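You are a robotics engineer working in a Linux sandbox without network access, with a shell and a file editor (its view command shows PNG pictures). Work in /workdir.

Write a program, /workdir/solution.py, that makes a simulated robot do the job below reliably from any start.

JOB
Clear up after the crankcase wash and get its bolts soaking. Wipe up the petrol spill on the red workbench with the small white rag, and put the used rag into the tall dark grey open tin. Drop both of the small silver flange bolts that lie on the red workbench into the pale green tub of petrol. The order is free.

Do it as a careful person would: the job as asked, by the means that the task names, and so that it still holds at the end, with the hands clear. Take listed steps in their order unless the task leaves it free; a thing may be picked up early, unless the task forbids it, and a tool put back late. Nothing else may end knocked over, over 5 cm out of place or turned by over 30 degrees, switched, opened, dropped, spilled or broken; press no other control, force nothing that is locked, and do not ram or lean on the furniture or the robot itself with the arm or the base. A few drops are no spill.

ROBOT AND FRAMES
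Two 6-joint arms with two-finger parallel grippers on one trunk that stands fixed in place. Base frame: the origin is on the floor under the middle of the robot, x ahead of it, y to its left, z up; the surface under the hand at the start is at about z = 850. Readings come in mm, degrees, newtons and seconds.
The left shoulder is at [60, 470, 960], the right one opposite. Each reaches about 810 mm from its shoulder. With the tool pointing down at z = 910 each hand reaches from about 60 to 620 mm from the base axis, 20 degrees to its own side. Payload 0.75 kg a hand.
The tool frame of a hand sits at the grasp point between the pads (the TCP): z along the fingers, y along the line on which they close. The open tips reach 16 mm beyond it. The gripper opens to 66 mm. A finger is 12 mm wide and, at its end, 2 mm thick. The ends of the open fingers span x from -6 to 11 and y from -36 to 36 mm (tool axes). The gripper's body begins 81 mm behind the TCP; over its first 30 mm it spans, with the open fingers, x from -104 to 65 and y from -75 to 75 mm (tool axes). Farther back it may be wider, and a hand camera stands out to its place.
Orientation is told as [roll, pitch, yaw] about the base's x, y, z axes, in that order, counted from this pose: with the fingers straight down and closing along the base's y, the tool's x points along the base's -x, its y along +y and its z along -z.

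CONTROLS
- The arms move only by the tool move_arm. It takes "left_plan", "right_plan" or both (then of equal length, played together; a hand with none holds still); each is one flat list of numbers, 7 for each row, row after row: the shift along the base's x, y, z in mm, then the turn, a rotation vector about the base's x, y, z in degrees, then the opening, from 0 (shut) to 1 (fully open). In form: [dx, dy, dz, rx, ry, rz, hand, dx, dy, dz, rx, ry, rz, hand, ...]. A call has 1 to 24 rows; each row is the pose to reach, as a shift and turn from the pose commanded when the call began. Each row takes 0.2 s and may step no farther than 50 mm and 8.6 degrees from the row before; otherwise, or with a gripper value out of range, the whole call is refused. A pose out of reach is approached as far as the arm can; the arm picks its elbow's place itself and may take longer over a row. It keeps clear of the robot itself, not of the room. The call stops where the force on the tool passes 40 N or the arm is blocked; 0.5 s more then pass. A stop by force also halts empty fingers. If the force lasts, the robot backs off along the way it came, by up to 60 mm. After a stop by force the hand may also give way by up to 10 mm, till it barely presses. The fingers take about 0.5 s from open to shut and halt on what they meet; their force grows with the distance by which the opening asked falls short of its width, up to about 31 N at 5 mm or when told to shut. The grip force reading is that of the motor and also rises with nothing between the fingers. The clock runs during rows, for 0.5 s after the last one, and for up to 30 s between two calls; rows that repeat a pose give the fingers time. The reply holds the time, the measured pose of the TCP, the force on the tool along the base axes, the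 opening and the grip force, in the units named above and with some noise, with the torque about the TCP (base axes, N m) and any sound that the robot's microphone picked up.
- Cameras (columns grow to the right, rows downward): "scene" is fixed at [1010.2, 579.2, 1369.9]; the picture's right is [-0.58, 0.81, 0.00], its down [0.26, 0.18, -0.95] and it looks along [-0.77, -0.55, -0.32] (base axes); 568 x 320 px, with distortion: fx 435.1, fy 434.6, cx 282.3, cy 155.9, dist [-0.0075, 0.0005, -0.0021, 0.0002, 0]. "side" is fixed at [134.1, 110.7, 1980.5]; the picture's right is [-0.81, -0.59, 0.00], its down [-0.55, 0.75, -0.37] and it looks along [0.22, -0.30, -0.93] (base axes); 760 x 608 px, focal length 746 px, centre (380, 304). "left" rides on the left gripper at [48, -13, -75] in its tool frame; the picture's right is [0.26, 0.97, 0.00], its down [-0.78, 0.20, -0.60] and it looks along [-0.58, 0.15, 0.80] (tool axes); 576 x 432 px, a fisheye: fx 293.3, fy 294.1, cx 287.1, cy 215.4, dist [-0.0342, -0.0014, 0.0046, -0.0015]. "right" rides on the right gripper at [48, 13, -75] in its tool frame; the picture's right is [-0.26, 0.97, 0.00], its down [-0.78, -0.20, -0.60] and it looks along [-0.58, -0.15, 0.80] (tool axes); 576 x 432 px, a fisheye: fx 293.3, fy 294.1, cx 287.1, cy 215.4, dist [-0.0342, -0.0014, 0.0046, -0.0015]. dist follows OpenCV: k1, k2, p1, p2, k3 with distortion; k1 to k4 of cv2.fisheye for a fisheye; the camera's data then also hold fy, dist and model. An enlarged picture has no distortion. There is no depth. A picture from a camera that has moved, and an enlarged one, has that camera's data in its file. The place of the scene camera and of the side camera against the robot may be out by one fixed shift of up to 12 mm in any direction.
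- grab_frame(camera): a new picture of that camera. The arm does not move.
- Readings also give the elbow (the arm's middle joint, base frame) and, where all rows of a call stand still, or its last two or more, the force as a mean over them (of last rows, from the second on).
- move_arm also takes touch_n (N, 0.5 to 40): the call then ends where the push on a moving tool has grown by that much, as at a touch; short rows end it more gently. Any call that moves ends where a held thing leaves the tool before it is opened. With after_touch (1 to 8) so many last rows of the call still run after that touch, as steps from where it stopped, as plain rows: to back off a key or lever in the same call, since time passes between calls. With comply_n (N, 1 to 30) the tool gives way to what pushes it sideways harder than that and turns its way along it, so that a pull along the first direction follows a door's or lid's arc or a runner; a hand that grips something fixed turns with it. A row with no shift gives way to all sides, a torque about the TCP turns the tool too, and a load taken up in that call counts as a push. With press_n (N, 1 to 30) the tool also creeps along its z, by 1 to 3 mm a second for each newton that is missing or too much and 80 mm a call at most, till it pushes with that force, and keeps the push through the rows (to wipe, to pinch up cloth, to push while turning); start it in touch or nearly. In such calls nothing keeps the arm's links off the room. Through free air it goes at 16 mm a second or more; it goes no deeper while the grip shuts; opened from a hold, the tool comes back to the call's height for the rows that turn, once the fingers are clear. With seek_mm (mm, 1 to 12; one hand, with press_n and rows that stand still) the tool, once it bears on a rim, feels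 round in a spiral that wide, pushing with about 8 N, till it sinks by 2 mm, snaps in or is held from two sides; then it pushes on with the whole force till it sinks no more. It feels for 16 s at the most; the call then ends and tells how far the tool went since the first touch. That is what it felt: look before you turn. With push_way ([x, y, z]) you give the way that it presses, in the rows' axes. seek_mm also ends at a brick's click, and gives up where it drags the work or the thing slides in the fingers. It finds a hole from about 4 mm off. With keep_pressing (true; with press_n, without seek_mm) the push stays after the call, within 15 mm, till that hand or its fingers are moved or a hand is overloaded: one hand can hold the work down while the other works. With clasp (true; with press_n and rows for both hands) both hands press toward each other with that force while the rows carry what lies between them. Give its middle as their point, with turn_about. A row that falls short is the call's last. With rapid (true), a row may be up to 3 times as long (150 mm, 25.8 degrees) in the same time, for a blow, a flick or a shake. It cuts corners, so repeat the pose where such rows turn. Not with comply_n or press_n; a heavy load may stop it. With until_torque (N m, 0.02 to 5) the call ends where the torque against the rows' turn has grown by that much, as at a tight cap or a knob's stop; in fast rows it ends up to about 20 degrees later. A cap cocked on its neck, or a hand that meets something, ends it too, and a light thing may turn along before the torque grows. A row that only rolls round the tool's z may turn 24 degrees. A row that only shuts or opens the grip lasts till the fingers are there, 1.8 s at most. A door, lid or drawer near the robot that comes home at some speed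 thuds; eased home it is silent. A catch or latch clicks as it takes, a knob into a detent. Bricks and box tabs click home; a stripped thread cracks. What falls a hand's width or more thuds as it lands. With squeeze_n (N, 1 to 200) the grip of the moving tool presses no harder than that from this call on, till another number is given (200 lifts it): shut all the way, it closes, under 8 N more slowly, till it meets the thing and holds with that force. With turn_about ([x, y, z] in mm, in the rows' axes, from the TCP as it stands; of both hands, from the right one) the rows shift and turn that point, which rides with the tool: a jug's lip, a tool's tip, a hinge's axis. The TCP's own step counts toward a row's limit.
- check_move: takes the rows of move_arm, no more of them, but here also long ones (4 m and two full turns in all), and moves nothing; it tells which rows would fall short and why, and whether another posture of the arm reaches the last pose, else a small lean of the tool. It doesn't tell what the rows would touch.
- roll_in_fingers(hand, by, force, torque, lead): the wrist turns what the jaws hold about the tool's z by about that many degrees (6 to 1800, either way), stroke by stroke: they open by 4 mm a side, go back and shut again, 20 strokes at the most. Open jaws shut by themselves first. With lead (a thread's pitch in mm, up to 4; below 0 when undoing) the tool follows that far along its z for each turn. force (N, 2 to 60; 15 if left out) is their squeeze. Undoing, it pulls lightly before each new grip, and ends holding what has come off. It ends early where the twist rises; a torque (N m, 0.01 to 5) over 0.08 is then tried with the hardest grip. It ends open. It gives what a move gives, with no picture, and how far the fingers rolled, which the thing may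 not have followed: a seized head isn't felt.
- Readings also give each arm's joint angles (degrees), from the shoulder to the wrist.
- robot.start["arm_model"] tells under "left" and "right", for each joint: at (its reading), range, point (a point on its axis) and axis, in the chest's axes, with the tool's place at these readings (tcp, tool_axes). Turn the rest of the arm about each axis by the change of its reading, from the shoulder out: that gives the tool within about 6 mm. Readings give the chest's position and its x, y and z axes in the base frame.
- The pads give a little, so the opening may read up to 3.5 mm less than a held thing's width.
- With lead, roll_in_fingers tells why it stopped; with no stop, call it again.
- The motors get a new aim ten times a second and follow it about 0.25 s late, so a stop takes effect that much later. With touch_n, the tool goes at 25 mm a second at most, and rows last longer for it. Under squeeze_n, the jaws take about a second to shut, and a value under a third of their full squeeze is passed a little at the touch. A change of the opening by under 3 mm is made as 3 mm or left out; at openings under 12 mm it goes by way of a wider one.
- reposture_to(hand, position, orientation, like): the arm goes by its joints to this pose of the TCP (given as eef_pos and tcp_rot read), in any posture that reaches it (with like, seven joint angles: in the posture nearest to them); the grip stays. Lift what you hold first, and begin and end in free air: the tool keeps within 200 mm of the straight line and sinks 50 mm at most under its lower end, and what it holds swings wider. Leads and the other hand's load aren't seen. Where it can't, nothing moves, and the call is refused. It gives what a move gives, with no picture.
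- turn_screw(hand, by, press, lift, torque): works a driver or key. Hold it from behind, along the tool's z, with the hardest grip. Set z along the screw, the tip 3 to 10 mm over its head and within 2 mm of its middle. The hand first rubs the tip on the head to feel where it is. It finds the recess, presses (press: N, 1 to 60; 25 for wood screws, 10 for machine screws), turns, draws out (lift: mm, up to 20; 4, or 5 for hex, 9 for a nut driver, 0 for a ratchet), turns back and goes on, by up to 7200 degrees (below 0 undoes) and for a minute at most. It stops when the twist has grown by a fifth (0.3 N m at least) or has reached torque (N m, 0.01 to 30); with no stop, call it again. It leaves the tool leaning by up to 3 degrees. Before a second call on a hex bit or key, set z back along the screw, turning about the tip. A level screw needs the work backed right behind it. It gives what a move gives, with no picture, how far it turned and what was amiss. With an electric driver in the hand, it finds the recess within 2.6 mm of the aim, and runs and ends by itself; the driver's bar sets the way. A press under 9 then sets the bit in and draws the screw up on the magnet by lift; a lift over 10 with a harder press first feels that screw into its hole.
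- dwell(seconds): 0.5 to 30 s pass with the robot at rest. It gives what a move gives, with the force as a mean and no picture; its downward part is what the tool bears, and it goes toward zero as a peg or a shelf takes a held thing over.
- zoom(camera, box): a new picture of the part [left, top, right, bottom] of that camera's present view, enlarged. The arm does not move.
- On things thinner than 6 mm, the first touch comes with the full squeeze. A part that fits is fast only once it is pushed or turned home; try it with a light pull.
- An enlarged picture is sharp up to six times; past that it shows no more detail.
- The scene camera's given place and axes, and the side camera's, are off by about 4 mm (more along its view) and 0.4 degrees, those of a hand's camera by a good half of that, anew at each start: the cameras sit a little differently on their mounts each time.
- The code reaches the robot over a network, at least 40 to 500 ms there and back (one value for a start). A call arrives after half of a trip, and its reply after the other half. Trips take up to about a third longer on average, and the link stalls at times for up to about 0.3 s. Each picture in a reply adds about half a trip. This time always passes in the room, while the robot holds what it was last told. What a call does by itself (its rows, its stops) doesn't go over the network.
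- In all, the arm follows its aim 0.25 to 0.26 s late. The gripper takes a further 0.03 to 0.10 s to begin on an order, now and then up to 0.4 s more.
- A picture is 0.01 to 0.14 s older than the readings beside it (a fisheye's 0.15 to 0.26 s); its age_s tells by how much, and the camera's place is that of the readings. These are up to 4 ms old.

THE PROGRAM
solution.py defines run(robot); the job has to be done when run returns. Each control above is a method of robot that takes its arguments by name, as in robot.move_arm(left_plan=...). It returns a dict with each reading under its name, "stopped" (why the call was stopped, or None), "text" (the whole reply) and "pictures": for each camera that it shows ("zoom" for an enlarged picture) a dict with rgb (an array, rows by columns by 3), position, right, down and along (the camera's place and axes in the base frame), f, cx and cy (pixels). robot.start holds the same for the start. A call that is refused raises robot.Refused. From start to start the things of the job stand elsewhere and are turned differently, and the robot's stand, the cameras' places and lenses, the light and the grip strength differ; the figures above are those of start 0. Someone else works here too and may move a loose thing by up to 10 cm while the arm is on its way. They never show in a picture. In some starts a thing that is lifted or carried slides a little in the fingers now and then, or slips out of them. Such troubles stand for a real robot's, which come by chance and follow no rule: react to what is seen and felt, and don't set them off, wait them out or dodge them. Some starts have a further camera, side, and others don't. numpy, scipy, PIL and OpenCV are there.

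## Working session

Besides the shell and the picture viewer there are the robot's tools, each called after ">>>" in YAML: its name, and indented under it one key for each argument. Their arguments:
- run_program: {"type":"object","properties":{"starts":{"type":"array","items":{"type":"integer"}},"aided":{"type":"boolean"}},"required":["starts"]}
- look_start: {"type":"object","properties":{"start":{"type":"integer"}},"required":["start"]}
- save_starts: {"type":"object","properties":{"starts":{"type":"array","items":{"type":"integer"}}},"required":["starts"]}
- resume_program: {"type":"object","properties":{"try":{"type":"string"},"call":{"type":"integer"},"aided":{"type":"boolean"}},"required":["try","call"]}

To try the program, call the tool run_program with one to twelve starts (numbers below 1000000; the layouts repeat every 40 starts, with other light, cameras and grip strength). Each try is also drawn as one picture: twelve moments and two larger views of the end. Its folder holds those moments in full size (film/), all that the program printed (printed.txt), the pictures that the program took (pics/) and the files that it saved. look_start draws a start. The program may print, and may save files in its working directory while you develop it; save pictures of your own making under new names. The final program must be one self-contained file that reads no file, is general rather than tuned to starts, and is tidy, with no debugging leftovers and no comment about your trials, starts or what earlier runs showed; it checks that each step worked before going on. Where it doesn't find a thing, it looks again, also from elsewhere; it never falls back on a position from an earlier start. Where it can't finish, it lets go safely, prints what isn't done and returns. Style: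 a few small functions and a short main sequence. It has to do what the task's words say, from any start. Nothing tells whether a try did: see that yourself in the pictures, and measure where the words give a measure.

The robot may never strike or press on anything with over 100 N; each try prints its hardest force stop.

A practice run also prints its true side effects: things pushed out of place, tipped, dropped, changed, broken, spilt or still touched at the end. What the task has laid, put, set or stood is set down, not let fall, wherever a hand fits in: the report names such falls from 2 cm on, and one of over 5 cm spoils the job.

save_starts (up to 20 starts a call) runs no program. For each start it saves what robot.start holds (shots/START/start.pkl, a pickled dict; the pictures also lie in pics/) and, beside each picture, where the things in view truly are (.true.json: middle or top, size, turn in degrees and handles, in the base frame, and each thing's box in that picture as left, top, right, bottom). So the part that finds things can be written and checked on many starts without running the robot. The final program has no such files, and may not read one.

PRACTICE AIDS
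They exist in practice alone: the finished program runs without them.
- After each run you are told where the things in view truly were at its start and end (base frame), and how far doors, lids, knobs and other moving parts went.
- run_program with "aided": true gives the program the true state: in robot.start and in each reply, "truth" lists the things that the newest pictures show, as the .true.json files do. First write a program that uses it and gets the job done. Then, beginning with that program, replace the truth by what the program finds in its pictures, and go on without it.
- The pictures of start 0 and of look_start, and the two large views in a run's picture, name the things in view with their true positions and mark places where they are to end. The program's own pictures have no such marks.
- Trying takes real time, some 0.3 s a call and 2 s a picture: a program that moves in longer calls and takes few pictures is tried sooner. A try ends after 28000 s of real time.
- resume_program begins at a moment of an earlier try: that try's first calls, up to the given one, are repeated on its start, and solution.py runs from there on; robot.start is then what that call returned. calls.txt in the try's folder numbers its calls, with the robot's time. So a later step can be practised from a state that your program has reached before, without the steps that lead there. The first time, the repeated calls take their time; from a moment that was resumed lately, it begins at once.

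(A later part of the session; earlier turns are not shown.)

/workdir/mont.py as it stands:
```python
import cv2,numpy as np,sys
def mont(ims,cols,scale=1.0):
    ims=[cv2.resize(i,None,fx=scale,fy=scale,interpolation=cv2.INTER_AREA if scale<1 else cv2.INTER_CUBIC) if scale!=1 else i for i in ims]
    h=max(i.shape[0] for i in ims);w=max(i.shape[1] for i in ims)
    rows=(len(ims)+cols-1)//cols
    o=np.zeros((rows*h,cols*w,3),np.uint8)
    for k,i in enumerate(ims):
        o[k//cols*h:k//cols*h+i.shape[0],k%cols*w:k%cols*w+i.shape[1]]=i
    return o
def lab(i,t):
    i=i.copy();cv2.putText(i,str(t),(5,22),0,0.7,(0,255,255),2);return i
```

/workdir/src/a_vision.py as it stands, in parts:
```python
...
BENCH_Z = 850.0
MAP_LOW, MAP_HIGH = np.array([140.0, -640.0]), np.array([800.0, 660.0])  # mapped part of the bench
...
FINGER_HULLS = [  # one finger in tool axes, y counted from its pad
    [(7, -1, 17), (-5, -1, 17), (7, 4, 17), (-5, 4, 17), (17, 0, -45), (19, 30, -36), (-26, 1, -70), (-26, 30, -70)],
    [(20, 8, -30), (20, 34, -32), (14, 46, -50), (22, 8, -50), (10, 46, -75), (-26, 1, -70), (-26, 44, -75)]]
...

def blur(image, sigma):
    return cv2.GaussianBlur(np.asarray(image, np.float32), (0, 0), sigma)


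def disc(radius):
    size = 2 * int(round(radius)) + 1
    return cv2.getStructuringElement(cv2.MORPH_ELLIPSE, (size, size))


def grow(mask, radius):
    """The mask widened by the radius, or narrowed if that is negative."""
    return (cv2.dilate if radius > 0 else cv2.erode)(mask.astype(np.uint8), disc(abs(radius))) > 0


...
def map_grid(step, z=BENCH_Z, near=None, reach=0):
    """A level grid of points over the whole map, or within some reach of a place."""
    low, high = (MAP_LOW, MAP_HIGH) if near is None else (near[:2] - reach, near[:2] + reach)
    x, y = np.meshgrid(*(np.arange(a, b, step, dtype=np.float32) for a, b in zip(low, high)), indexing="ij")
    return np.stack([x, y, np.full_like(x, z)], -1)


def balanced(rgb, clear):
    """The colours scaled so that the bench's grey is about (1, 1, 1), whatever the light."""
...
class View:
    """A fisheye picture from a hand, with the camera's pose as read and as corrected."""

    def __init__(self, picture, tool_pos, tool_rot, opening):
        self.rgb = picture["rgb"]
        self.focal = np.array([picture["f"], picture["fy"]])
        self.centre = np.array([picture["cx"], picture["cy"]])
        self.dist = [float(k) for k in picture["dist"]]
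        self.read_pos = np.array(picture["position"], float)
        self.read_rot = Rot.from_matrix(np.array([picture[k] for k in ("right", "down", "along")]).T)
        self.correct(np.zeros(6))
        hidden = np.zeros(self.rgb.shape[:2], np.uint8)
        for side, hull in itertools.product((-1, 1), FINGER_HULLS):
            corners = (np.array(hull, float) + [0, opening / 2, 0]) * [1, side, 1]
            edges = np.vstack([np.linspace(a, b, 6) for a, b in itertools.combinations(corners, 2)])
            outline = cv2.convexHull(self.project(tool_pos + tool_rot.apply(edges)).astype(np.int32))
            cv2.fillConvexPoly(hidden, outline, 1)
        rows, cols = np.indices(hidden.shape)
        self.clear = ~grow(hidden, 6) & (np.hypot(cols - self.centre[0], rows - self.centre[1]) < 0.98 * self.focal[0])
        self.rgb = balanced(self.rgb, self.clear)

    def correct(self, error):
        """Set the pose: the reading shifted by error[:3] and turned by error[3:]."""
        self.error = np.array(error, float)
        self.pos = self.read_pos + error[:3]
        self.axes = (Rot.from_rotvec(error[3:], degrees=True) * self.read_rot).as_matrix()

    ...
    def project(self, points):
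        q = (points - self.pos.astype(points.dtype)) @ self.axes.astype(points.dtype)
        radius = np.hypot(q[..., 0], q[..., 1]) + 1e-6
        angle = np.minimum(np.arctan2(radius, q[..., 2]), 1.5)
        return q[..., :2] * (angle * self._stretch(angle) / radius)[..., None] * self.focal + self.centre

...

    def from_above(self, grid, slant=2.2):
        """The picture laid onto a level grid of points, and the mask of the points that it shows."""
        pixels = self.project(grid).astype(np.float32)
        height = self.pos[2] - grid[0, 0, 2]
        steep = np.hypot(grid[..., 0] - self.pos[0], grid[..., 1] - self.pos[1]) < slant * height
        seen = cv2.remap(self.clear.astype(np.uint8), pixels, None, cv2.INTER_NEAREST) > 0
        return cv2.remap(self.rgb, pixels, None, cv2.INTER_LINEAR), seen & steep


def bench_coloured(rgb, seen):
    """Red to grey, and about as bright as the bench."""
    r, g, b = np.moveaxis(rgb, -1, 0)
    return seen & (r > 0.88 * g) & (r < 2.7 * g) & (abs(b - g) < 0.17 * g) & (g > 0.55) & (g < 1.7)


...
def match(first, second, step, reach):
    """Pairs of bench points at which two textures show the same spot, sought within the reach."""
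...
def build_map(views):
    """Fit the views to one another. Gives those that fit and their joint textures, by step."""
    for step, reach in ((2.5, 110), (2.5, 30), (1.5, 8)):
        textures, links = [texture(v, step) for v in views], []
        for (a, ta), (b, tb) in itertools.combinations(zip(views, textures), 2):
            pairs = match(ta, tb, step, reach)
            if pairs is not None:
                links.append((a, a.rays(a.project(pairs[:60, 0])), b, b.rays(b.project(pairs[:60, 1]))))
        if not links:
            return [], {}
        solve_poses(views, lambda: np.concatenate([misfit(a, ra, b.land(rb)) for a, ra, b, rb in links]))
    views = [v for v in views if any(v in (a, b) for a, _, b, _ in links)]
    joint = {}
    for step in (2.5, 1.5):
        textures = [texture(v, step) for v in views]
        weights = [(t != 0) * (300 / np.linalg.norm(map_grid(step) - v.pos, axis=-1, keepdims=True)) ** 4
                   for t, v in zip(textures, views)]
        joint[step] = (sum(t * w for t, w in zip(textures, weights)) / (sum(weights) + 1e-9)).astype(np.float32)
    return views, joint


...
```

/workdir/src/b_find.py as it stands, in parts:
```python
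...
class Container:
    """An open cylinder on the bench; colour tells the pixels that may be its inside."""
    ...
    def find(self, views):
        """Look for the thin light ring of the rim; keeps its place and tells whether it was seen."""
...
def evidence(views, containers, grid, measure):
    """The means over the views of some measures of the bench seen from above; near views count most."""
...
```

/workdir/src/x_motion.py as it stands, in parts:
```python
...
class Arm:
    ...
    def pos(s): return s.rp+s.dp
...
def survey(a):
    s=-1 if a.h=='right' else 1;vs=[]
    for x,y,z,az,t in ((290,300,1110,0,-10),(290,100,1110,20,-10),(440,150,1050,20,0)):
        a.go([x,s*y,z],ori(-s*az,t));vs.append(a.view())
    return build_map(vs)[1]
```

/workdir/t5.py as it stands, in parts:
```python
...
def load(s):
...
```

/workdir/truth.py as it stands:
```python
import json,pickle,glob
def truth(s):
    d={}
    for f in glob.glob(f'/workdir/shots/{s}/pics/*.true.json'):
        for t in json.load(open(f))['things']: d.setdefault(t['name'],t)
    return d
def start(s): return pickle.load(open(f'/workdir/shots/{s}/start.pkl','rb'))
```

View /workdir/start0/pics/000_side.png

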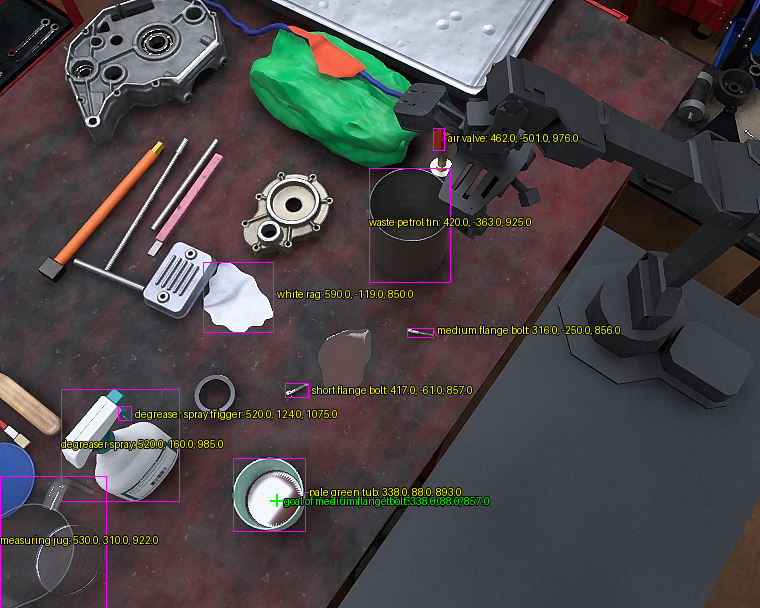

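View /workdir/v/a.jpg

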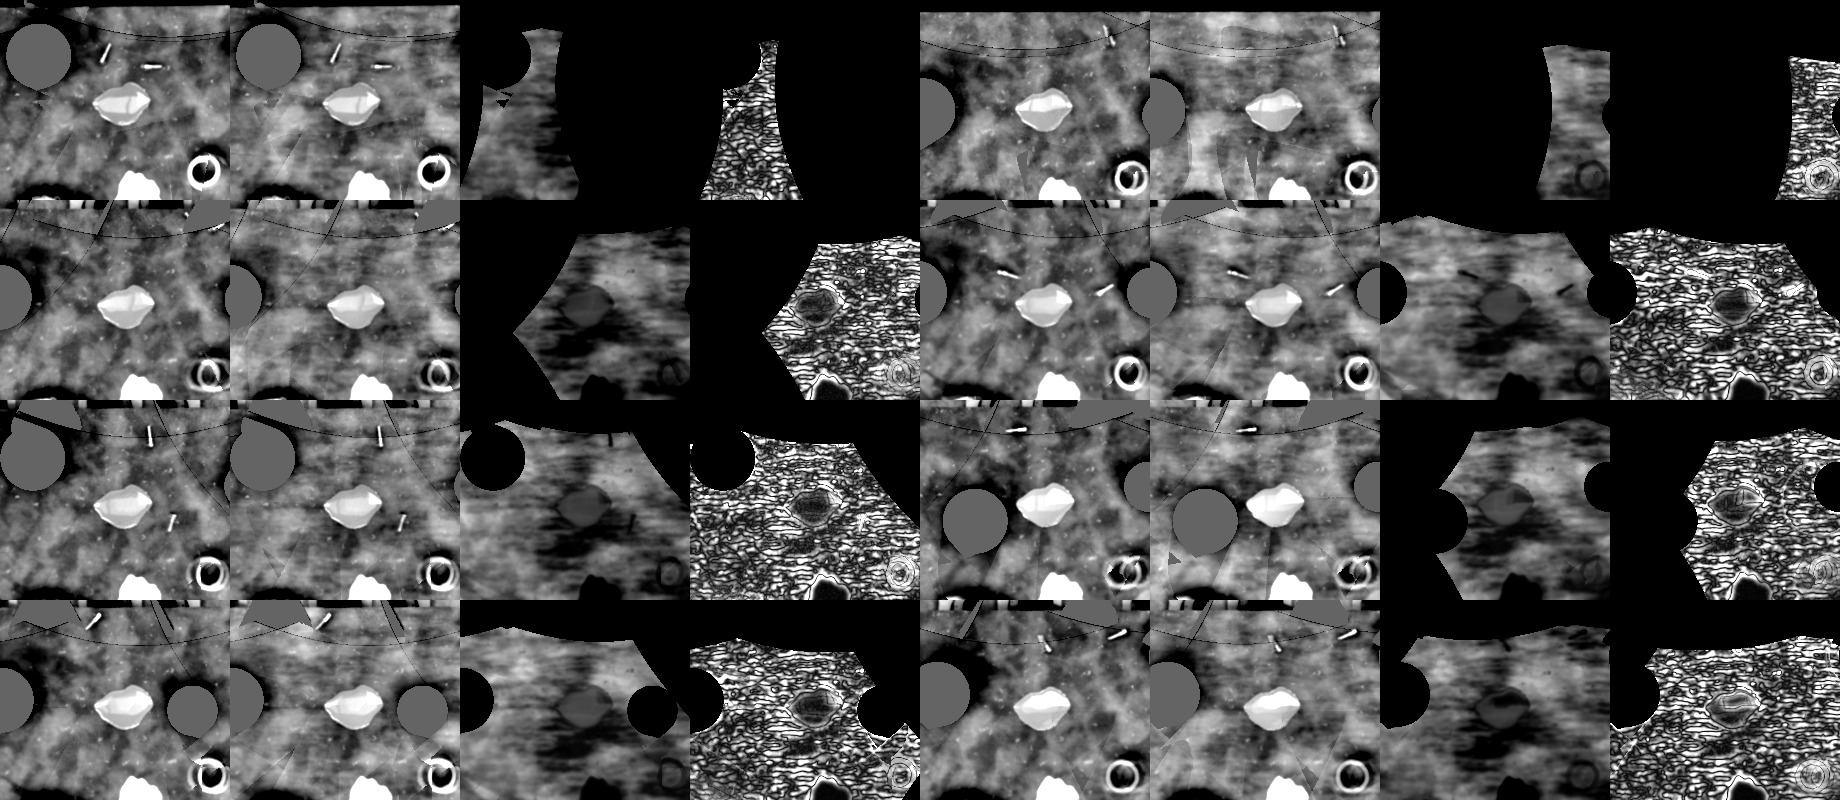

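```bash
cd /workdir; cat geo.py; python3 - <<'E'
from truth import *
import numpy as np
for n,t in truth(0).items(): print(n,{k:v for k,v in t.items() if k not in('name','box')})
s=start(0);print(s.keys());print(s['arm_model']['right'])
for i in range(20):
    T=truth(i);print(i,*[f"{n[:9]} {np.round(T[n]['centre'][:2]).astype(int)}" for n in T if any(k in n for k in('bolt','rag','tin','tub'))])
E
tail -40 solution.py
```

```text
import numpy as np, cv2
from scipy.spatial.transform import Rotation as Rot
from scipy.optimize import least_squares
Z=850.
class Cam:
    def __init__(s,p):
        s.rgb=p['rgb'];s.pos=np.array(p['position'],float)
        s.R=Rot.from_matrix(np.array([p['right'],p['down'],p['along']],float).T).as_matrix()
        s.f=np.array([p['f'],p.get('fy',p['f'])]);s.c=np.array([p['cx'],p['cy']]);s.model=p.get('model');s.d=np.array(p.get('dist',[0]*5),float)
    def project(s,P):
        q=(np.asarray(P,float)-s.pos)@s.R
        x,y,z=q[...,0],q[...,1],q[...,2]
        if s.model=='fisheye':
            r=np.hypot(x,y)+1e-9;t=np.arctan2(r,z);k=s.d;t2=t*t
            g=t*(1+t2*(k[0]+t2*(k[1]+t2*(k[2]+t2*k[3]))))/r
            g=np.where(t<1.4,g,1e3)
            u=np.stack([x*g,y*g],-1)
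        else:
            z=np.maximum(z,1e-3);x=x/z;y=y/z;r2=np.minimum(x*x+y*y,2);k=s.d
            g=1+r2*(k[0]+r2*(k[1]+r2*k[4]))
            u=np.stack([x*g+2*k[2]*x*y+k[3]*(r2+2*x*x),y*g+k[2]*(r2+2*y*y)+2*k[3]*x*y],-1)
        return u*s.f+s.c
    def rays(s,uv):
        u=(np.asarray(uv,float)-s.c)/s.f
        if s.model=='fisheye':
            r=np.linalg.norm(u,axis=-1,keepdims=True)+1e-9;t=r.copy();k=s.d
            for _ in range(8):
                t2=t*t;t=r/(1+t2*(k[0]+t2*(k[1]+t2*(k[2]+t2*k[3]))))
            q=np.concatenate([u/r*np.sin(t),np.cos(t)],-1)
        else:
            v=cv2.undistortPoints(u.reshape(-1,1,2),np.eye(3),s.d).reshape(u.shape)
            q=np.concatenate([v,np.ones_like(v[...,:1])],-1);q/=np.linalg.norm(q,axis=-1,keepdims=True)
        return q@s.R.T
    def hit(s,uv,z=Z):
        r=s.rays(uv);return s.pos+r*((z-s.pos[2])/r[...,2:])
    def ortho(s,x0,x1,y0,y1,res=1.,z=Z,img=None):
        X,Y=np.meshgrid(np.arange(x0,x1,res),np.arange(y0,y1,res),indexing='ij')
        uv=s.project(np.stack([X,Y,np.full_like(X,z)],-1)).astype(np.float32)
        return cv2.remap(s.rgb if img is None else img,uv[...,0],uv[...,1],cv2.INTER_LINEAR)
white rag {'centre': [590.0, -119.0, 850.0], 'corners': [[525.0, -136.0, 850.0], [643.0, -166.0, 850.0], [633.0, -87.0, 850.0], [558.0, -78.0, 850.0]], 'top_z': 851.0, 'own_corners': [[651.0, -162.0, 851.0], [627.0, -82.0, 850.0], [548.0, -85.0, 850.0], [530.0, -140.0, 850.0]], 'lies_open': 1.0}
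waste petrol tin {'centre': [420.0, -363.0, 925.0], 'size': [124.0, 124.0, 150.0], 'yaw': 2.0, 'tilt': 0, 'foot_top_z': [850.0, 1000.0]}
short flange bolt {'centre': [417.0, -61.0, 857.0], 'size': [37.0, 11.0, 13.0], 'yaw': -116.0, 'tilt': 1, 'foot_top_z': [850.0, 863.0]}
pale green tub {'centre': [338.0, 88.0, 893.0], 'size': [96.0, 94.0, 85.0], 'yaw': -176.0, 'tilt': 0, 'foot_top_z': [850.0, 935.0]}
medium flange bolt {'centre': [316.0, -250.0, 856.0], 'size': [42.0, 11.0, 13.0], 'yaw': -153.0, 'tilt': 1, 'foot_top_z': [850.0, 863.0]}
lid {'centre': [520.0, 470.0, 1065.0], 'size': [40.0, 40.0, 22.0], 'yaw': 90.0, 'tilt': 0, 'foot_top_z': [1054.0, 1076.0]}
motor oil bottle {'centre': [520.0, 470.0, 961.0], 'size': [117.0, 58.0, 223.0], 'yaw': 90.0, 'tilt': 0, 'foot_top_z': [850.0, 1073.0]}
air valve {'centre': [462.0, -501.0, 976.0], 'handles': [[462.0, -500.0, 998.0]], 'moves': 'turns', 'axis': [0.0, 1.0, 0.0], 'pivot': [462.0, -505.0, 950.0], 'now': 0.0, 'shut_open': [0.0, 90.0]}
measuring jug {'centre': [530.0, 310.0, 922.0], 'size': [173.0, 120.0, 145.0], 'yaw': -70.0, 'tilt': 0, 'foot_top_z': [850.0, 995.0], 'handles': [[557.0, 235.0, 930.0]]}
degreaser spray trigger {'centre': [520.0, 124.0, 1075.0], 'handles': [[520.0, 117.0, 1070.0]], 'moves': 'turns', 'axis': [1.0, 0.0, 0.0], 'pivot': [520.0, 128.0, 1098.0], 'now': -0.0, 'shut_open': [0.0, 20.0]}
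degreaser spray {'centre': [520.0, 160.0, 985.0], 'size': [111.0, 58.0, 270.0], 'yaw': 90.0, 'tilt': 0, 'foot_top_z': [850.0, 1120.0]}
dict_keys(['stopped', 'text', 't', 'left_eef_pos', 'left_tcp_rot', 'left_force', 'left_torque', 'left_width', 'left_finger_force', 'left_joint angles', 'left_elbow', 'right_eef_pos', 'right_tcp_rot', 'right_force', 'right_torque', 'right_width', 'right_finger_force', 'right_joint angles', 'right_elbow', 'chest position', 'chest axes', 'pictures', 'arm_model'])
{'at': [36.14, -6.17, 0.0, 65.67, -0.12, 120.91, 35.94], 'range': [[-175.0, 175.0], [-104.0, 70.0], [0.0, 0.0], [2.0, 178.0], [-175.0, 175.0], [-105.0, 126.0], [-175.0, 175.0]], 'point': [[60.0, -470.0, -48.1], [60.0, -470.0, 0.0], [60.0, -470.0, 0.0], [81.8, -454.1, 304.7], [220.9, -352.5, 406.2], [290.5, -301.7, 456.9], [290.0, -302.3, 352.2]], 'axis': [[0.0, 0.0, 1.0], [-0.5897, 0.8076, 0.0], [0.0, 0.0, 0.0], [-0.5897, 0.8076, 0.0], [0.6959, 0.5081, 0.5076], [-0.5889, 0.8082, -0.0018], [-0.0047, -0.0056, -1.0]], 'slides': [False, False, False, False, False, False, False], 'tcp': [289.7, -302.8, 257.2], 'tool_axes': [[-1.0, -0.0016, 0.0039], [-0.0017, 1.0, -0.0056], [-0.0039, -0.0056, -1.0]]}
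0 white rag [ 590 -119] waste pet [ 420 -363] short fla [417 -61] pale gree [338  88] medium fl [ 316 -250]
1 white rag [ 640 -169] waste pet [ 418 -453] short fla [275 -12] pale gree [425  51] medium fl [267 -67]
2 white rag [ 640 -119] waste pet [ 465 -339] short fla [300 -67] pale gree [351 136] medium fl [ 350 -121]
3 white rag [640 181] waste pet [ 414 -110] short fla [405 274] pale gree [412 372] medium fl [376  82]
4 white rag [640 181] waste pet [368  -9] short fla [475 271] pale gree [416 452] medium fl [280 110]
5 white rag [640 181] waste pet [338 -29] short fla [468 247] pale gree [398 404] medium fl [298 206]
6 white rag [640 181] waste pet [412 -11] short fla [257 271] pale gree [400 390] medium fl [305 117]
7 white rag [ 640 -119] waste pet [ 470 -290] short fla [251  17] pale gree [402  60] medium fl [ 288 -206]
8 white rag [640 181] waste pet [422 -91] short fla [316 388] pale gree [445 286] medium fl [270  93]
9 white rag [ 640 -119] waste pet [ 422 -401] short fla [354  31] pale gree [396 140] medium fl [302 -13]
10 white rag [ 640 -119] waste pet [ 399 -334] short fla [429 -11] pale gree [358 154] medium fl [ 314 -208]
11 white rag [640 -69] waste pet [ 409 -308] short fla [307 -92] pale gree [334 167] medium fl [290  56]
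12 white rag [640 181] waste pet [338 -17] short fla [362 215] pale gree [352 427] medium fl [333 121]
13 white rag [ 640 -119] waste pet [ 420 -396] short fla [272 -41] pale gree [344  70] medium fl [ 310 -188]
14 white rag [640 181] waste pet [463  -5] short fla [482 231] pale gree [369 328] medium fl [263 169]
15 white rag [ 640 -119] waste pet [ 462 -441] short fla [283  28] pale gree [398 115] medium fl [ 294 -148]
16 white rag [ 640 -169] waste pet [ 437 -442] short fla [342  24] pale gree [450  50] medium fl [288 -67]
17 white rag [640 181] waste pet [407 -47] short fla [338 360] pale gree [324 281] medium fl [302 193]
18 white rag [640 181] waste pet [454 -45] short fla [321 176] pale gree [347 380] medium fl [406  84]
19 white rag [ 590 -119] waste pet [ 413 -365] short fla [208  34] pale gree [316 123] medium fl [ 268 -236]
        rows+=[rows[-1]]*hold
        o=s.r.move_arm(**{s.h+'_plan':[float(x) for r in rows for x in r]},**kw);s.take(o);s.g=g
        s.cR=Rot.from_rotvec(rv,degrees=True)*s.cR
        if o['stopped']:
            u=last/(np.linalg.norm(last)+1e-9);s.cp=s.cp+u*np.dot(s.rp-s.cp,u)
        else: s.cp=s.cp+last
        say(o['t'],s.h[0],'d',last.round(0),g,kw,'lag',(s.cp-s.rp).round(1),'true',s.pos.round(1),eul(s.rot),'F',o[s.h+'_force'],'T',o[s.h+'_torque'],'w',s.w,o[s.h+'_finger_force'],(o['stopped'] or '')[:70],{k:v for k,v in o.items() if not k.startswith(('left','right','chest','stopped')) and k not in('t','text','truth','pictures')} or '')
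        return o
    def go(s,p,R,hold=1,**kw):
        return s.rel(np.array(p)-s.dp-s.cp,(s.dR.inv()*R*s.cR.inv()).as_rotvec(degrees=True),hold=hold,**kw)
    def trim(s,p,R,**kw):
        return s.rel(np.array(p)-s.pos,(R*s.rot.inv()).as_rotvec(degrees=True),hold=1,**kw)
    def view(s):
        o=snap(s.r,s.h);return View(o['pictures'][s.h],s.rp,s.rR,s.w)
    def look(s,J):
        v=s.view();v.correct(np.concatenate([s.dp+s.dR.apply(v.read_pos-s.rp)-(v.read_pos-s.rp),s.dR.as_rotvec(degrees=True)]))
        ok=locate(v,J)
        if ok:
            s.dR=Rot.from_rotvec(v.error[3:],degrees=True);s.dp=v.pos+s.dR.apply(s.rp-v.read_pos)-s.rp
        say('   look',ok,v.error.round(1),'dp',s.dp.round(1),'true',s.pos.round(1),eul(s.rot));return v
def snap(robot,cam,box=None):
    o=robot.zoom(camera=cam,box=box) if box else robot.grab_frame(camera=cam)
    LOG.append(o);say('   pic',len(LOG)-1,cam,[(t['centre'],t.get('top_z'),t.get('lies_open')) for t in o.get('truth',[]) if 'rag' in t['name']])
    pickle.dump(LOG,open('log.pkl','wb'))
    return o
def survey(a):
    s=-1 if a.h=='right' else 1;vs=[]
    for x,y,z,az,t in ((290,300,1110,0,-10),(290,100,1110,20,-10),(440,150,1050,20,0)):
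        a.go([x,s*y,z],ori(-s*az,t));vs.append(a.view())
    return build_map(vs)[1]
def run(robot):
    out=[]
    for h,s in (('right',-1),('left',1)):
        a=Arm(robot,h)
        for x,y,z,az,t in ((350,470,1120,75,-12),(370,310,1110,75,-12),(350,140,1090,75,-8),(390,160,1090,15,0)):
            a.go([x,s*y,z],ori(-s*az,t),hold=1)
            o=robot.grab_frame(camera=h)
            out.append(dict(hand=h,pic=o['pictures'][h],read={k:v for k,v in a.o.items() if k.startswith(h)},truth=o.get('truth')))
        a.go([300,s*470,1160],ori(0,0))
    pickle.dump(dict(views=out,start=robot.start),open('survey.pkl','wb'))
```

```bash
cd /workdir; cat > t7.py <<'E'
from t5 import *
ims=[]
for s in [41,43,47,54]:
    vs,J=load(s);T=truth(s%40)
    cs=[Container('waste petrol tin',61,150,dark_grey),Container('pale green tub',46.5,85,pale_green)];o=[]
    for c in cs: c.find(vs)
    grid=map_grid(2.0)
    def measure(rgb,seen):
        r,g,b=np.moveaxis(blur(rgb,0.7)+1e-3,-1,0)
        return [r,g,b,(g>2)&(r<1.3*g)&(b>0.7*g)&(r>0.85*g)]
    e=evidence(vs,cs,grid,measure)
    i,j=((np.array(T['white rag']['centre'][:2])-MAP_LOW)/2).astype(int)
    print(s,e[:,i,j])
    t=time.time()
    # carve
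    H=np.full(map_grid(8.0).shape[:2],BENCH_Z);solid=np.ones(H.shape,bool)
    B=[]
    for v in vs:
        b=bench_coloured(blur(v.rgb,1.5),v.clear)
        rows,cols=np.indices(b.shape)
        B.append(np.float32(grow(b,-4)))
    for z in np.arange(BENCH_Z,BENCH_Z+300,15):
        g=map_grid(8.0,z);free=0
        for v,b in zip(vs,B):
            px=v.project(g).astype(np.float32)
            k=(v.pos[2]-BENCH_Z)/max(v.pos[2]-z,1)
            L=v.pos[:2]+(g[...,:2]-v.pos[:2])*k
            free=free+cv2.remap(b,px,None,cv2.INTER_NEAREST)*((L>MAP_LOW)&(L<MAP_HIGH+[200,0])).all(-1)
        solid&=free<1
        H[solid]=z+15
    print(time.time()-t)
    ims+=[np.clip(np.dstack(e[2::-1])*75,0,255).astype(np.uint8),cv2.cvtColor((e[3]*255).astype(np.uint8),8),cv2.resize(cv2.applyColorMap(np.uint8((H-BENCH_Z)*0.8),cv2.COLORMAP_JET),None,fx=4,fy=4,interpolation=0)]
cv2.imwrite('v/a.jpg',mont(ims,3,0.9),[1,92])
E
python3 t7.py
```

```text
41 [2.764553  2.9958682 3.237414  1.       ]
0.19164824485778809
43 [2.9946523 3.072553  3.2086484 1.       ]
0.2071678638458252
47 [3.1486557 3.2006571 3.3376484 1.       ]
0.19783306121826172
54 [2.9017713 3.169369  3.4326162 1.       ]
0.24263715744018555
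```

View /workdir/v/a.jpg

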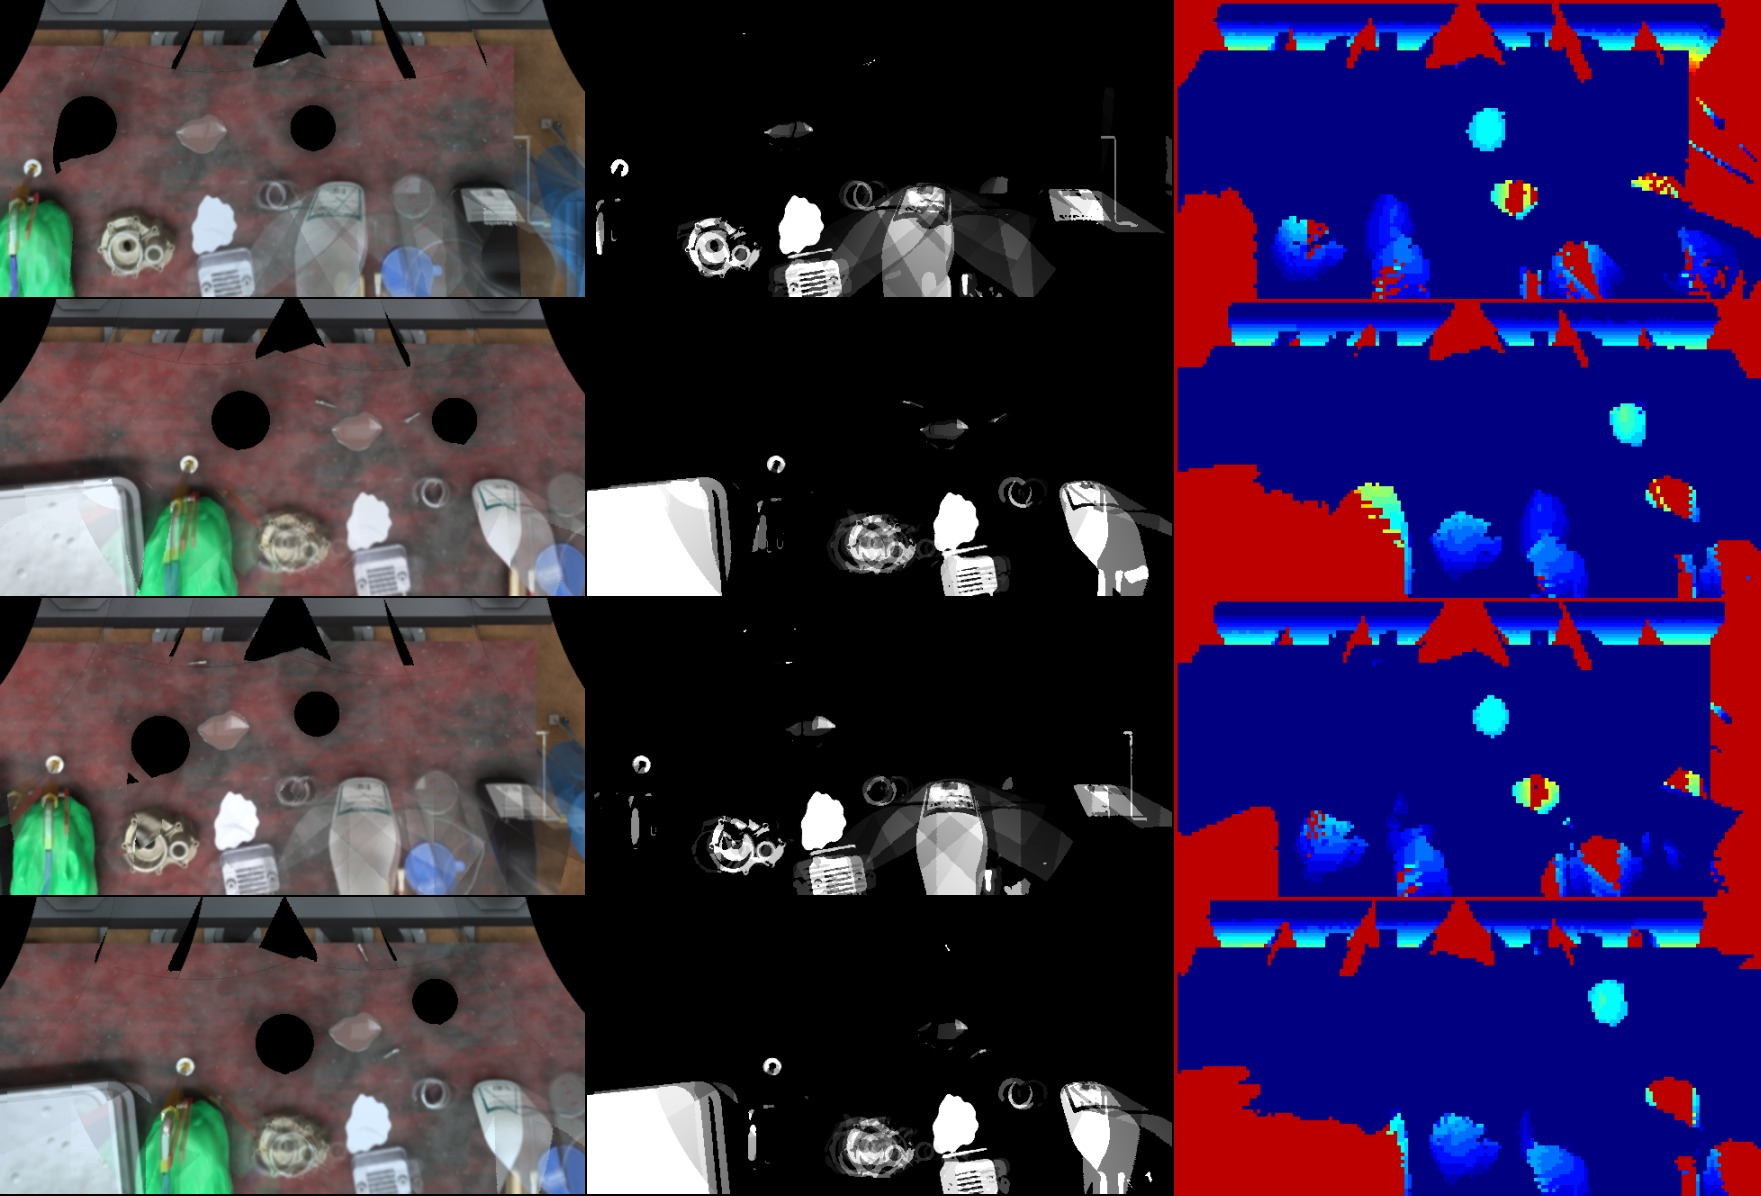

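```bash
cd /workdir; python3 - <<'E'
import re
s=open('src/a_vision.py').read()
s=s.replace('''    def __init__(self, picture, tool_pos, tool_rot, opening):
        self.rgb = picture["rgb"]
''','''    def __init__(self, picture, in_the_way):
''')
a=s.index('        hidden = np.zeros(self.rgb.shape[:2], np.uint8)');b=s.index('        rows, cols = np.indices')
s=s[:a]+'''        hidden = np.zeros(picture["rgb"].shape[:2], np.uint8)
        for corners in in_the_way:
            edges = np.vstack([np.linspace(a, b, 6) for a, b in itertools.combinations(corners, 2)])
            cv2.fillConvexPoly(hidden, cv2.convexHull(self.project(edges).astype(np.int32)), 1)
'''+s[b:]
s=s.replace('self.rgb = balanced(self.rgb, self.clear)','self.rgb = balanced(picture["rgb"], self.clear)')
s=s.replace('''    def from_above(self, grid, slant=2.2):''','''    def shows(self, mask, points):
        """Whether each point of a grid falls on the picture's mask."""
        return cv2.remap(mask.astype(np.uint8), self.project(points).astype(np.float32), None, cv2.INTER_NEAREST) > 0

    def from_above(self, grid, slant=2.2):''')
s=s.replace('''        return cv2.remap(self.rgb, pixels, None, cv2.INTER_LINEAR), seen & steep''','''        return cv2.remap(self.rgb, pixels, None, cv2.INTER_LINEAR, borderMode=cv2.BORDER_REPLICATE), seen & steep''')
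s=s.replace('''            pairs = match(ta, tb, step, reach)
''','''            pairs = match(ta, tb, step, reach) if distance(a.pos, b.pos) < 500 else None
''')
s=s.replace('''def blur(image, sigma):''','''def distance(a, b):
    """Between places, as seen from above."""
    return np.linalg.norm(np.asarray(a)[..., :2] - np.asarray(b)[..., :2], axis=-1)


def blur(image, sigma):''')
open('src/a_vision.py','w').write(s)
E
cat > src/b_find.py <<'E'


# ---------------------------------------------------------------- finding things

class Container:
    """An open cylinder on the bench; colour tells the pixels that may be its inside."""

    def __init__(self, name, radius, height, colour):
        self.name, self.radius, self.top, self.colour, self.centre = name, radius, BENCH_Z + height, colour, None

    def likeness(self, views, grid):
        """For each point of the grid: how well a thin light ring round a plain inside is centred there."""
        step = grid[1, 0, 0] - grid[0, 0, 0]
        off_rim = np.hypot(*np.meshgrid(*[np.arange(-50, 51) * step] * 2)) - self.radius
        ring, inside = (np.float32(k / k.sum()) for k in (np.exp(-(off_rim / 2) ** 2), abs(off_rim + 11) < 4))
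        sums = np.zeros((4,) + grid.shape[:2], np.float32)
        for view in views:
            rgb, seen = view.from_above(grid, 3.0)
            ridge = cv2.morphologyEx(np.log(rgb[..., 1] + 0.2), cv2.MORPH_TOPHAT, disc(3))
            ridge = cv2.dilate(np.minimum(ridge / 0.12, 1), disc(1)) * grow(seen, -3)
            plain = (self.colour(*np.moveaxis(rgb, -1, 0)) & seen) * (1 - ridge)
            layers = (ridge, ring), (seen, ring), (plain, inside), (seen, inside)
            sums += [cv2.filter2D(np.float32(layer), -1, kernel) for layer, kernel in layers]
        return sums[0] / (sums[1] + 0.15) * sums[2] / (sums[3] + 0.1)

    def find(self, views, within=None):
        """Seek it all over the bench, or within some mm of its place; tells whether it was seen."""
        grid = map_grid(1.5, self.top) if within is None else map_grid(1.5, self.top, self.centre, within + 80)
        score = self.likeness(views, grid)
        if within is not None:
            score *= distance(grid, self.centre) < within
        if score.max() > 0.25:
            self.centre = grid[np.unravel_index(score.argmax(), score.shape)][:2].astype(float)
        return score.max() > 0.25

    def hides(self, view, grid):
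        """The points of the grid that lie behind it for this view."""
        hidden = np.zeros(grid.shape[:2], bool)
        for z in np.linspace(BENCH_Z, min(self.top + 3, view.pos[2] - 10), 10):
            share = float((z - BENCH_Z) / (view.pos[2] - BENCH_Z))
            offset = grid[..., :2] * (1 - share) + (view.pos[:2] * share - self.centre).astype(np.float32)
            hidden |= np.hypot(offset[..., 0], offset[..., 1]) < self.radius + 4
        return hidden


def dark_grey(r, g, b):
    return (g < 1.1) & (r < 1.25 * g) & (r > 0.8 * g)


def pale_green(r, g, b):
    return (g > 1.08 * r) & (g < 1.7 * r) & (g > 1.02 * b) & (g > 0.9)


def rag_coloured(rgb):
    """White, or beige once it is wet."""
    r, g, b = np.moveaxis(blur(rgb, 0.7), -1, 0)
    return (g > 1.75) & (r > 0.85 * g) & (r < 1.35 * g) & (b > 0.6 * g)


def brighter(channel, seen, width):
    """By how much each point is brighter than the bench around it (log ratio)."""
    level = np.where(seen, np.clip(channel * 70, 1, 255), 70).astype(np.uint8)
    return np.log((level + 4.0) / (cv2.medianBlur(level, width) + 4.0))


def patches(mask, grid, least, most):
    """Each patch of the mask with an area in that range: a window round it, its mask there, its points."""
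    step = grid[1, 0, 0] - grid[0, 0, 0]
    count, labels, stats, _ = cv2.connectedComponentsWithStats(mask.astype(np.uint8))
    for label, (left, top, width, height, area) in enumerate(stats[1:], 1):
        if least <= area * step ** 2 <= most:
            window = np.s_[max(top - 20, 0):top + height + 20, max(left - 20, 0):left + width + 20]
            inside = labels[window] == label
            yield window, inside, grid[window][inside][:, :2].astype(float)


def around(mask, inner, outer):
    return grow(mask, outer) & ~grow(mask, inner)


def long_axis(points):
    """Middle, heading, length and width of a patch of points."""
    axes = np.linalg.eigh(np.cov(points.T))[1][:, ::-1]
    low, high = (points @ axes).min(0), (points @ axes).max(0)
    middle = axes @ [(low[0] + high[0]) / 2, (points @ axes)[:, 1].mean()]
    return middle, np.degrees(np.arctan2(axes[1, 0], axes[0, 0])), *(high - low)


class Bench:
    """What is known of the bench: its map, where the things of the job are and where there is room."""
    VOXEL = 10.0

    def __init__(self):
        self.tin, self.tub = Container("tin", 61, 150, dark_grey), Container("tub", 46.5, 85, pale_green)
        self.joint, self.front, self.others, self.clearance = {}, MAP_LOW[0], None, None
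        self.bolts, self.rag, self.spill = [], None, None

    @property
    def containers(self):
        return [c for c in (self.tin, self.tub) if c.centre is not None]

    def evidence(self, views, grid, measure):
        """The means over the views of some measures of the bench seen from above; near views count most."""
        total, weights = 0.0, 1e-9
        for view in views:
            rgb, seen = view.from_above(grid)
            for container in self.containers:
                seen &= ~container.hides(view, grid)
            weight = seen * (300 / np.linalg.norm(grid - view.pos.astype(np.float32), axis=-1)) ** 4
            total, weights = total + np.float32(measure(rgb, seen)) * weight, weights + weight
        return total / weights

    def update(self, views):
        """Find everything in the views of a survey."""
        for container in (self.tin, self.tub):
            if not container.find(views):
                container.centre = None
        grid = map_grid(2.0)
        seen, bare, red = self.evidence(views, grid, lambda rgb, seen: [
            seen, bench_coloured(rgb, seen), bench_coloured(rgb, seen) & (rgb[..., 0] > 1.25 * rgb[..., 1])])
        self.front = grid[np.argmax(red.mean(1) > 0.2), 0, 0]
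        self.rag = self.find_rag(views)
        if self.others is None and self.rag is not None:
            rag = np.zeros(bare.shape, bool)
            rag[tuple(np.rint((self.rag - MAP_LOW) / 2).astype(int).T)] = True
            self.others = grow(grow((seen > 0.5) & (bare < 0.3) & ~grow(rag, 4), -3), 7) & ~rag
        if self.spill is None:
            self.spill = self.find_spill(views)
        self.bolts = self.find_bolts(views, map_grid(1.0, BENCH_Z + 5))
        self.carve(views)

    def find_bolts(self, views, grid):
        """Middle and heading of the short bright streaks on the bare bench, the clearest first."""
        shine, bare = self.evidence(views, grid, lambda rgb, seen: [
            np.clip(brighter(rgb[..., 1], seen, 25), 0, 0.6), bench_coloured(rgb, seen)])
        found, bolts = [], []
        for limit in (0.12, 0.2, 0.3):
            for window, mask, points in patches(grow(grow(shine > limit, 2), -2), grid, 90, 520):
                middle, heading, length, width = long_axis(points)
                ring = around(mask, 3, 12)
                score = np.percentile(shine[window][mask], 75) - 4 * shine[window][ring].mean() - 0.01 * abs(length - 39)
                if 26 < length < 50 and width < 17 and bare[window][ring].mean() > 0.6 and middle[0] > self.front:
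                    found.append((score, middle, heading))
        for score, middle, heading in sorted(found, key=lambda bolt: -bolt[0]):
            if score > 0.3 and all(distance(middle, other[0]) > 15 for other in bolts):
                bolts.append((middle, heading, score))
        return bolts

    def find_rag(self, views):
        """The points of the largest solid patch that is pale in all views and has nothing pale round it."""
        grid = map_grid(2.0)
        pale, = self.evidence(views, grid, lambda rgb, seen: [rag_coloured(rgb)])
        solid = (pale > 0.75) if self.others is None else (pale > 0.6) & ~self.others
        least = 4000 if self.others is None else 700
        found = [points for window, mask, points in patches(grow(grow(solid, -5), 5), grid, least, 12000)
                 if pale[window][around(mask, 3, 8)].mean() < 0.3]
        return max(found, key=len, default=None)

    def sheen(self, views, grid):
        """Per point: how much lighter it is than the bench round it, and whether it has the petrol's tint."""
        def measure(rgb, seen):
            r, g, _ = np.moveaxis(blur(rgb, 0.7), -1, 0)
            return [np.clip(brighter(g, seen, 81), -0.1, 0.4), (r > 1.06 * g) & (r < 1.42 * g), seen]
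        return self.evidence(views, grid, measure)

    def find_spill(self, views):
        """The points of the wet patch that stands out best from the bench."""
        grid = map_grid(2.0)
        light, tinted, _ = self.sheen(views, grid)
        found = [(light[window][mask].mean() * tinted[window][mask].mean() - light[window][around(mask, 2, 6)].mean(),
                  points) for window, mask, points in patches(grow(grow(light > 0.17, -3), 3), grid, 2500, 15000)]
        score, points = max(found, key=lambda patch: patch[0], default=(0, None))
        return points if score > 0.12 else None

    def carve(self, views):
        """Work out the distance to the other things: what no view sees the bench through may be solid."""
        masks = [grow(bench_coloured(blur(view.rgb, 1.5), view.clear), -4) for view in views]
        grid = map_grid(self.VOXEL)
        solid = [(grid[..., 0] > self.front + 20) & np.any([view.shows(view.clear, grid) for view in views], 0)]
        for container in self.containers:
            solid[0] &= distance(grid, container.centre) > container.radius + 25
        for z in np.arange(BENCH_Z, BENCH_Z + 500, self.VOXEL):
            through = [view.shows(mask, map_grid(self.VOXEL, z)) for view, mask in zip(views, masks)]
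            solid.append(solid[-1] & ~np.any(through, 0) & (z < BENCH_Z + 290))
        self.clearance = ndimage.distance_transform_edt(~np.dstack(solid[1:])) * self.VOXEL

    def gaps(self, points):
        """From each point to the nearest container's wall, and to the nearest other thing."""
        walls = others = np.full(points.shape[:-1], 500.0)
        for c in self.containers:
            walls = np.minimum(walls, np.hypot(distance(points, c.centre) - c.radius, (points[..., 2] - c.top).clip(0)))
        if self.clearance is not None:
            cells = (points - [*MAP_LOW, BENCH_Z]) / self.VOXEL
            others = ndimage.map_coordinates(self.clearance, np.moveaxis(cells, -1, 0), order=1, mode="nearest")
        return walls, others
E
cat > t5.py <<'E'
import sys,pickle,time,os
from mont import *
from truth import truth
exec(open('src/a_vision.py').read()+open('src/b_find.py').read())
FLIP=Rot.from_euler('y',180,degrees=True)
def hulls(p,R,w): return [p+R.apply((np.array(h,float)+[0,w/2,0])*[1,s,1]) for s in(-1,1) for h in FINGER_HULLS]
def load(s):
    S=pickle.load(open(f'runs/008_start{s}/survey.pkl' if s>40 else f'runs/004_start{s}/survey.pkl','rb'));vs=[]
    for v in S['views']:
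        h=v['hand'];r=v['read']
        vs.append(View(v['pic'],hulls(np.array(r[h+'_eef_pos']),Rot.from_euler('xyz',r[h+'_tcp_rot'],degrees=True)*FLIP,r[h+'_width'])))
    c=f'v/err{s}.pkl'
    if not os.path.exists(c):
        ok,J=build_map(vs);pickle.dump(([v.error for v in vs],J),open(c,'wb'))
    E,J=pickle.load(open(c,'rb'))
    for v,e in zip(vs,E): v.correct(e)
    return vs,J
STARTS=[0,6,12,16,41,43,45,47,48,51,54,59]
if __name__=='__main__':
  for s in STARTS:
    vs,J=load(s);T=truth(s%40);t=time.time();b=Bench();b.update(vs);o=[f'front {b.front}']
    for c,n in((b.tin,'waste petrol tin'),(b.tub,'pale green tub')): o.append(f"{None if c.centre is None else (c.centre-T[n]['centre'][:2]).round(0)}")
    rc=np.array(T['white rag']['centre'][:2])
    for P in b.rag,b.spill: o.append('None' if P is None else f'{(P.mean(0)-rc).round()} {len(P)*4}')
    for m,h,sc in b.bolts:
        d=[(np.linalg.norm(m-T[n]['centre'][:2]),(h-T[n]['yaw']+90)%180-90) for n in T if 'bolt' in n];d=min(d)
        o.append(f'B {d[0]:.0f} {d[1]:.0f} {sc:.2f}' if d[0]<20 else f'FALSE {m.round()} {sc:.2f}')
    print(s,' | '.join(o),f'{time.time()-t:.1f}')
E
python3 t5.py
```

```text
0 front 188.0 | [-6.  6.] | [-4.  1.] | None | [-57. 599.] 5868 | B 5 -1 0.50 | B 7 1 0.45 5.4
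6 front 240.0 | [ 4. -0.] | [2. 0.] | None | [-200.  -29.] 6508 | B 3 0 0.53 | B 3 0 0.52 5.4
12 front 236.0 | [-3. -0.] | [-10.  -8.] | None | None | B 5 -1 0.55 | B 8 2 0.54 5.3
16 front 244.0 | [8. 3.] | [5. 0.] | [ 7. -3.] 9456 | [-197.  -27.] 6336 | B 6 2 0.50 | B 5 2 0.46 | FALSE [ 652. -286.] 0.35 | FALSE [ 436. -242.] 0.33 5.4
41 front 240.0 | [-0.  6.] | [-2.  4.] | [1. 1.] 9436 | [-203.  -23.] 6384 | FALSE [762. 197.] 0.32 5.6
43 front 236.0 | [-6.  4.] | [-4. -2.] | None | [-206.  -27.] 6340 | B 4 1 0.52 | B 4 2 0.49 5.4
45 front 242.0 | [ 2. -0.] | [-3.  0.] | [ 1. -2.] 9384 | [-203.  -28.] 6352 | B 2 2 0.56 | B 1 -2 0.49 5.3
47 front 236.0 | [-4.  6.] | [-6.  4.] | None | [-207.  -24.] 6648 | B 6 2 0.56 5.3
48 front 238.0 | [ 2. -2.] | [-0.  4.] | None | [-202.  -26.] 6884 | B 2 2 0.52 | B 6 -1 0.52 5.3
51 front 244.0 | [ 2. -2.] | [ 2. -4.] | None | [-200.  -30.] 6544 | B 6 3 0.58 | B 5 2 0.51 5.3
54 front 242.0 | [ 1. -4.] | [ 2. -2.] | None | [-200.  -31.] 6772 | B 3 -1 0.54 | B 4 -5 0.52 5.3
59 front 192.0 | [0. 2.] | [-0. -1.] | None | [-203.  -27.] 6468 | FALSE [639. -61.] 0.30 5.3
```

```bash
cd /workdir; cat > t7.py <<'E'
from t5 import *
ims=[]
for s in [0,12,43,47,54,59]:
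    vs,J=load(s);T=truth(s%40);b=Bench()
    for c in (b.tin,b.tub): c.find(vs)
    grid=map_grid(2.0)
    pale,g=b.evidence(vs,grid,lambda rgb,seen:[rag_coloured(rgb),rgb[...,1]])
    light,tint,_=b.sheen(vs,grid)
    ims+=[cv2.cvtColor(np.clip(x*255,0,255).astype(np.uint8),8) for x in (pale,light*2+0.2,tint)]
cv2.imwrite('v/a.jpg',mont(ims,3,0.75),[1,92])
E
python3 t7.py
```

```text
(no output)
```

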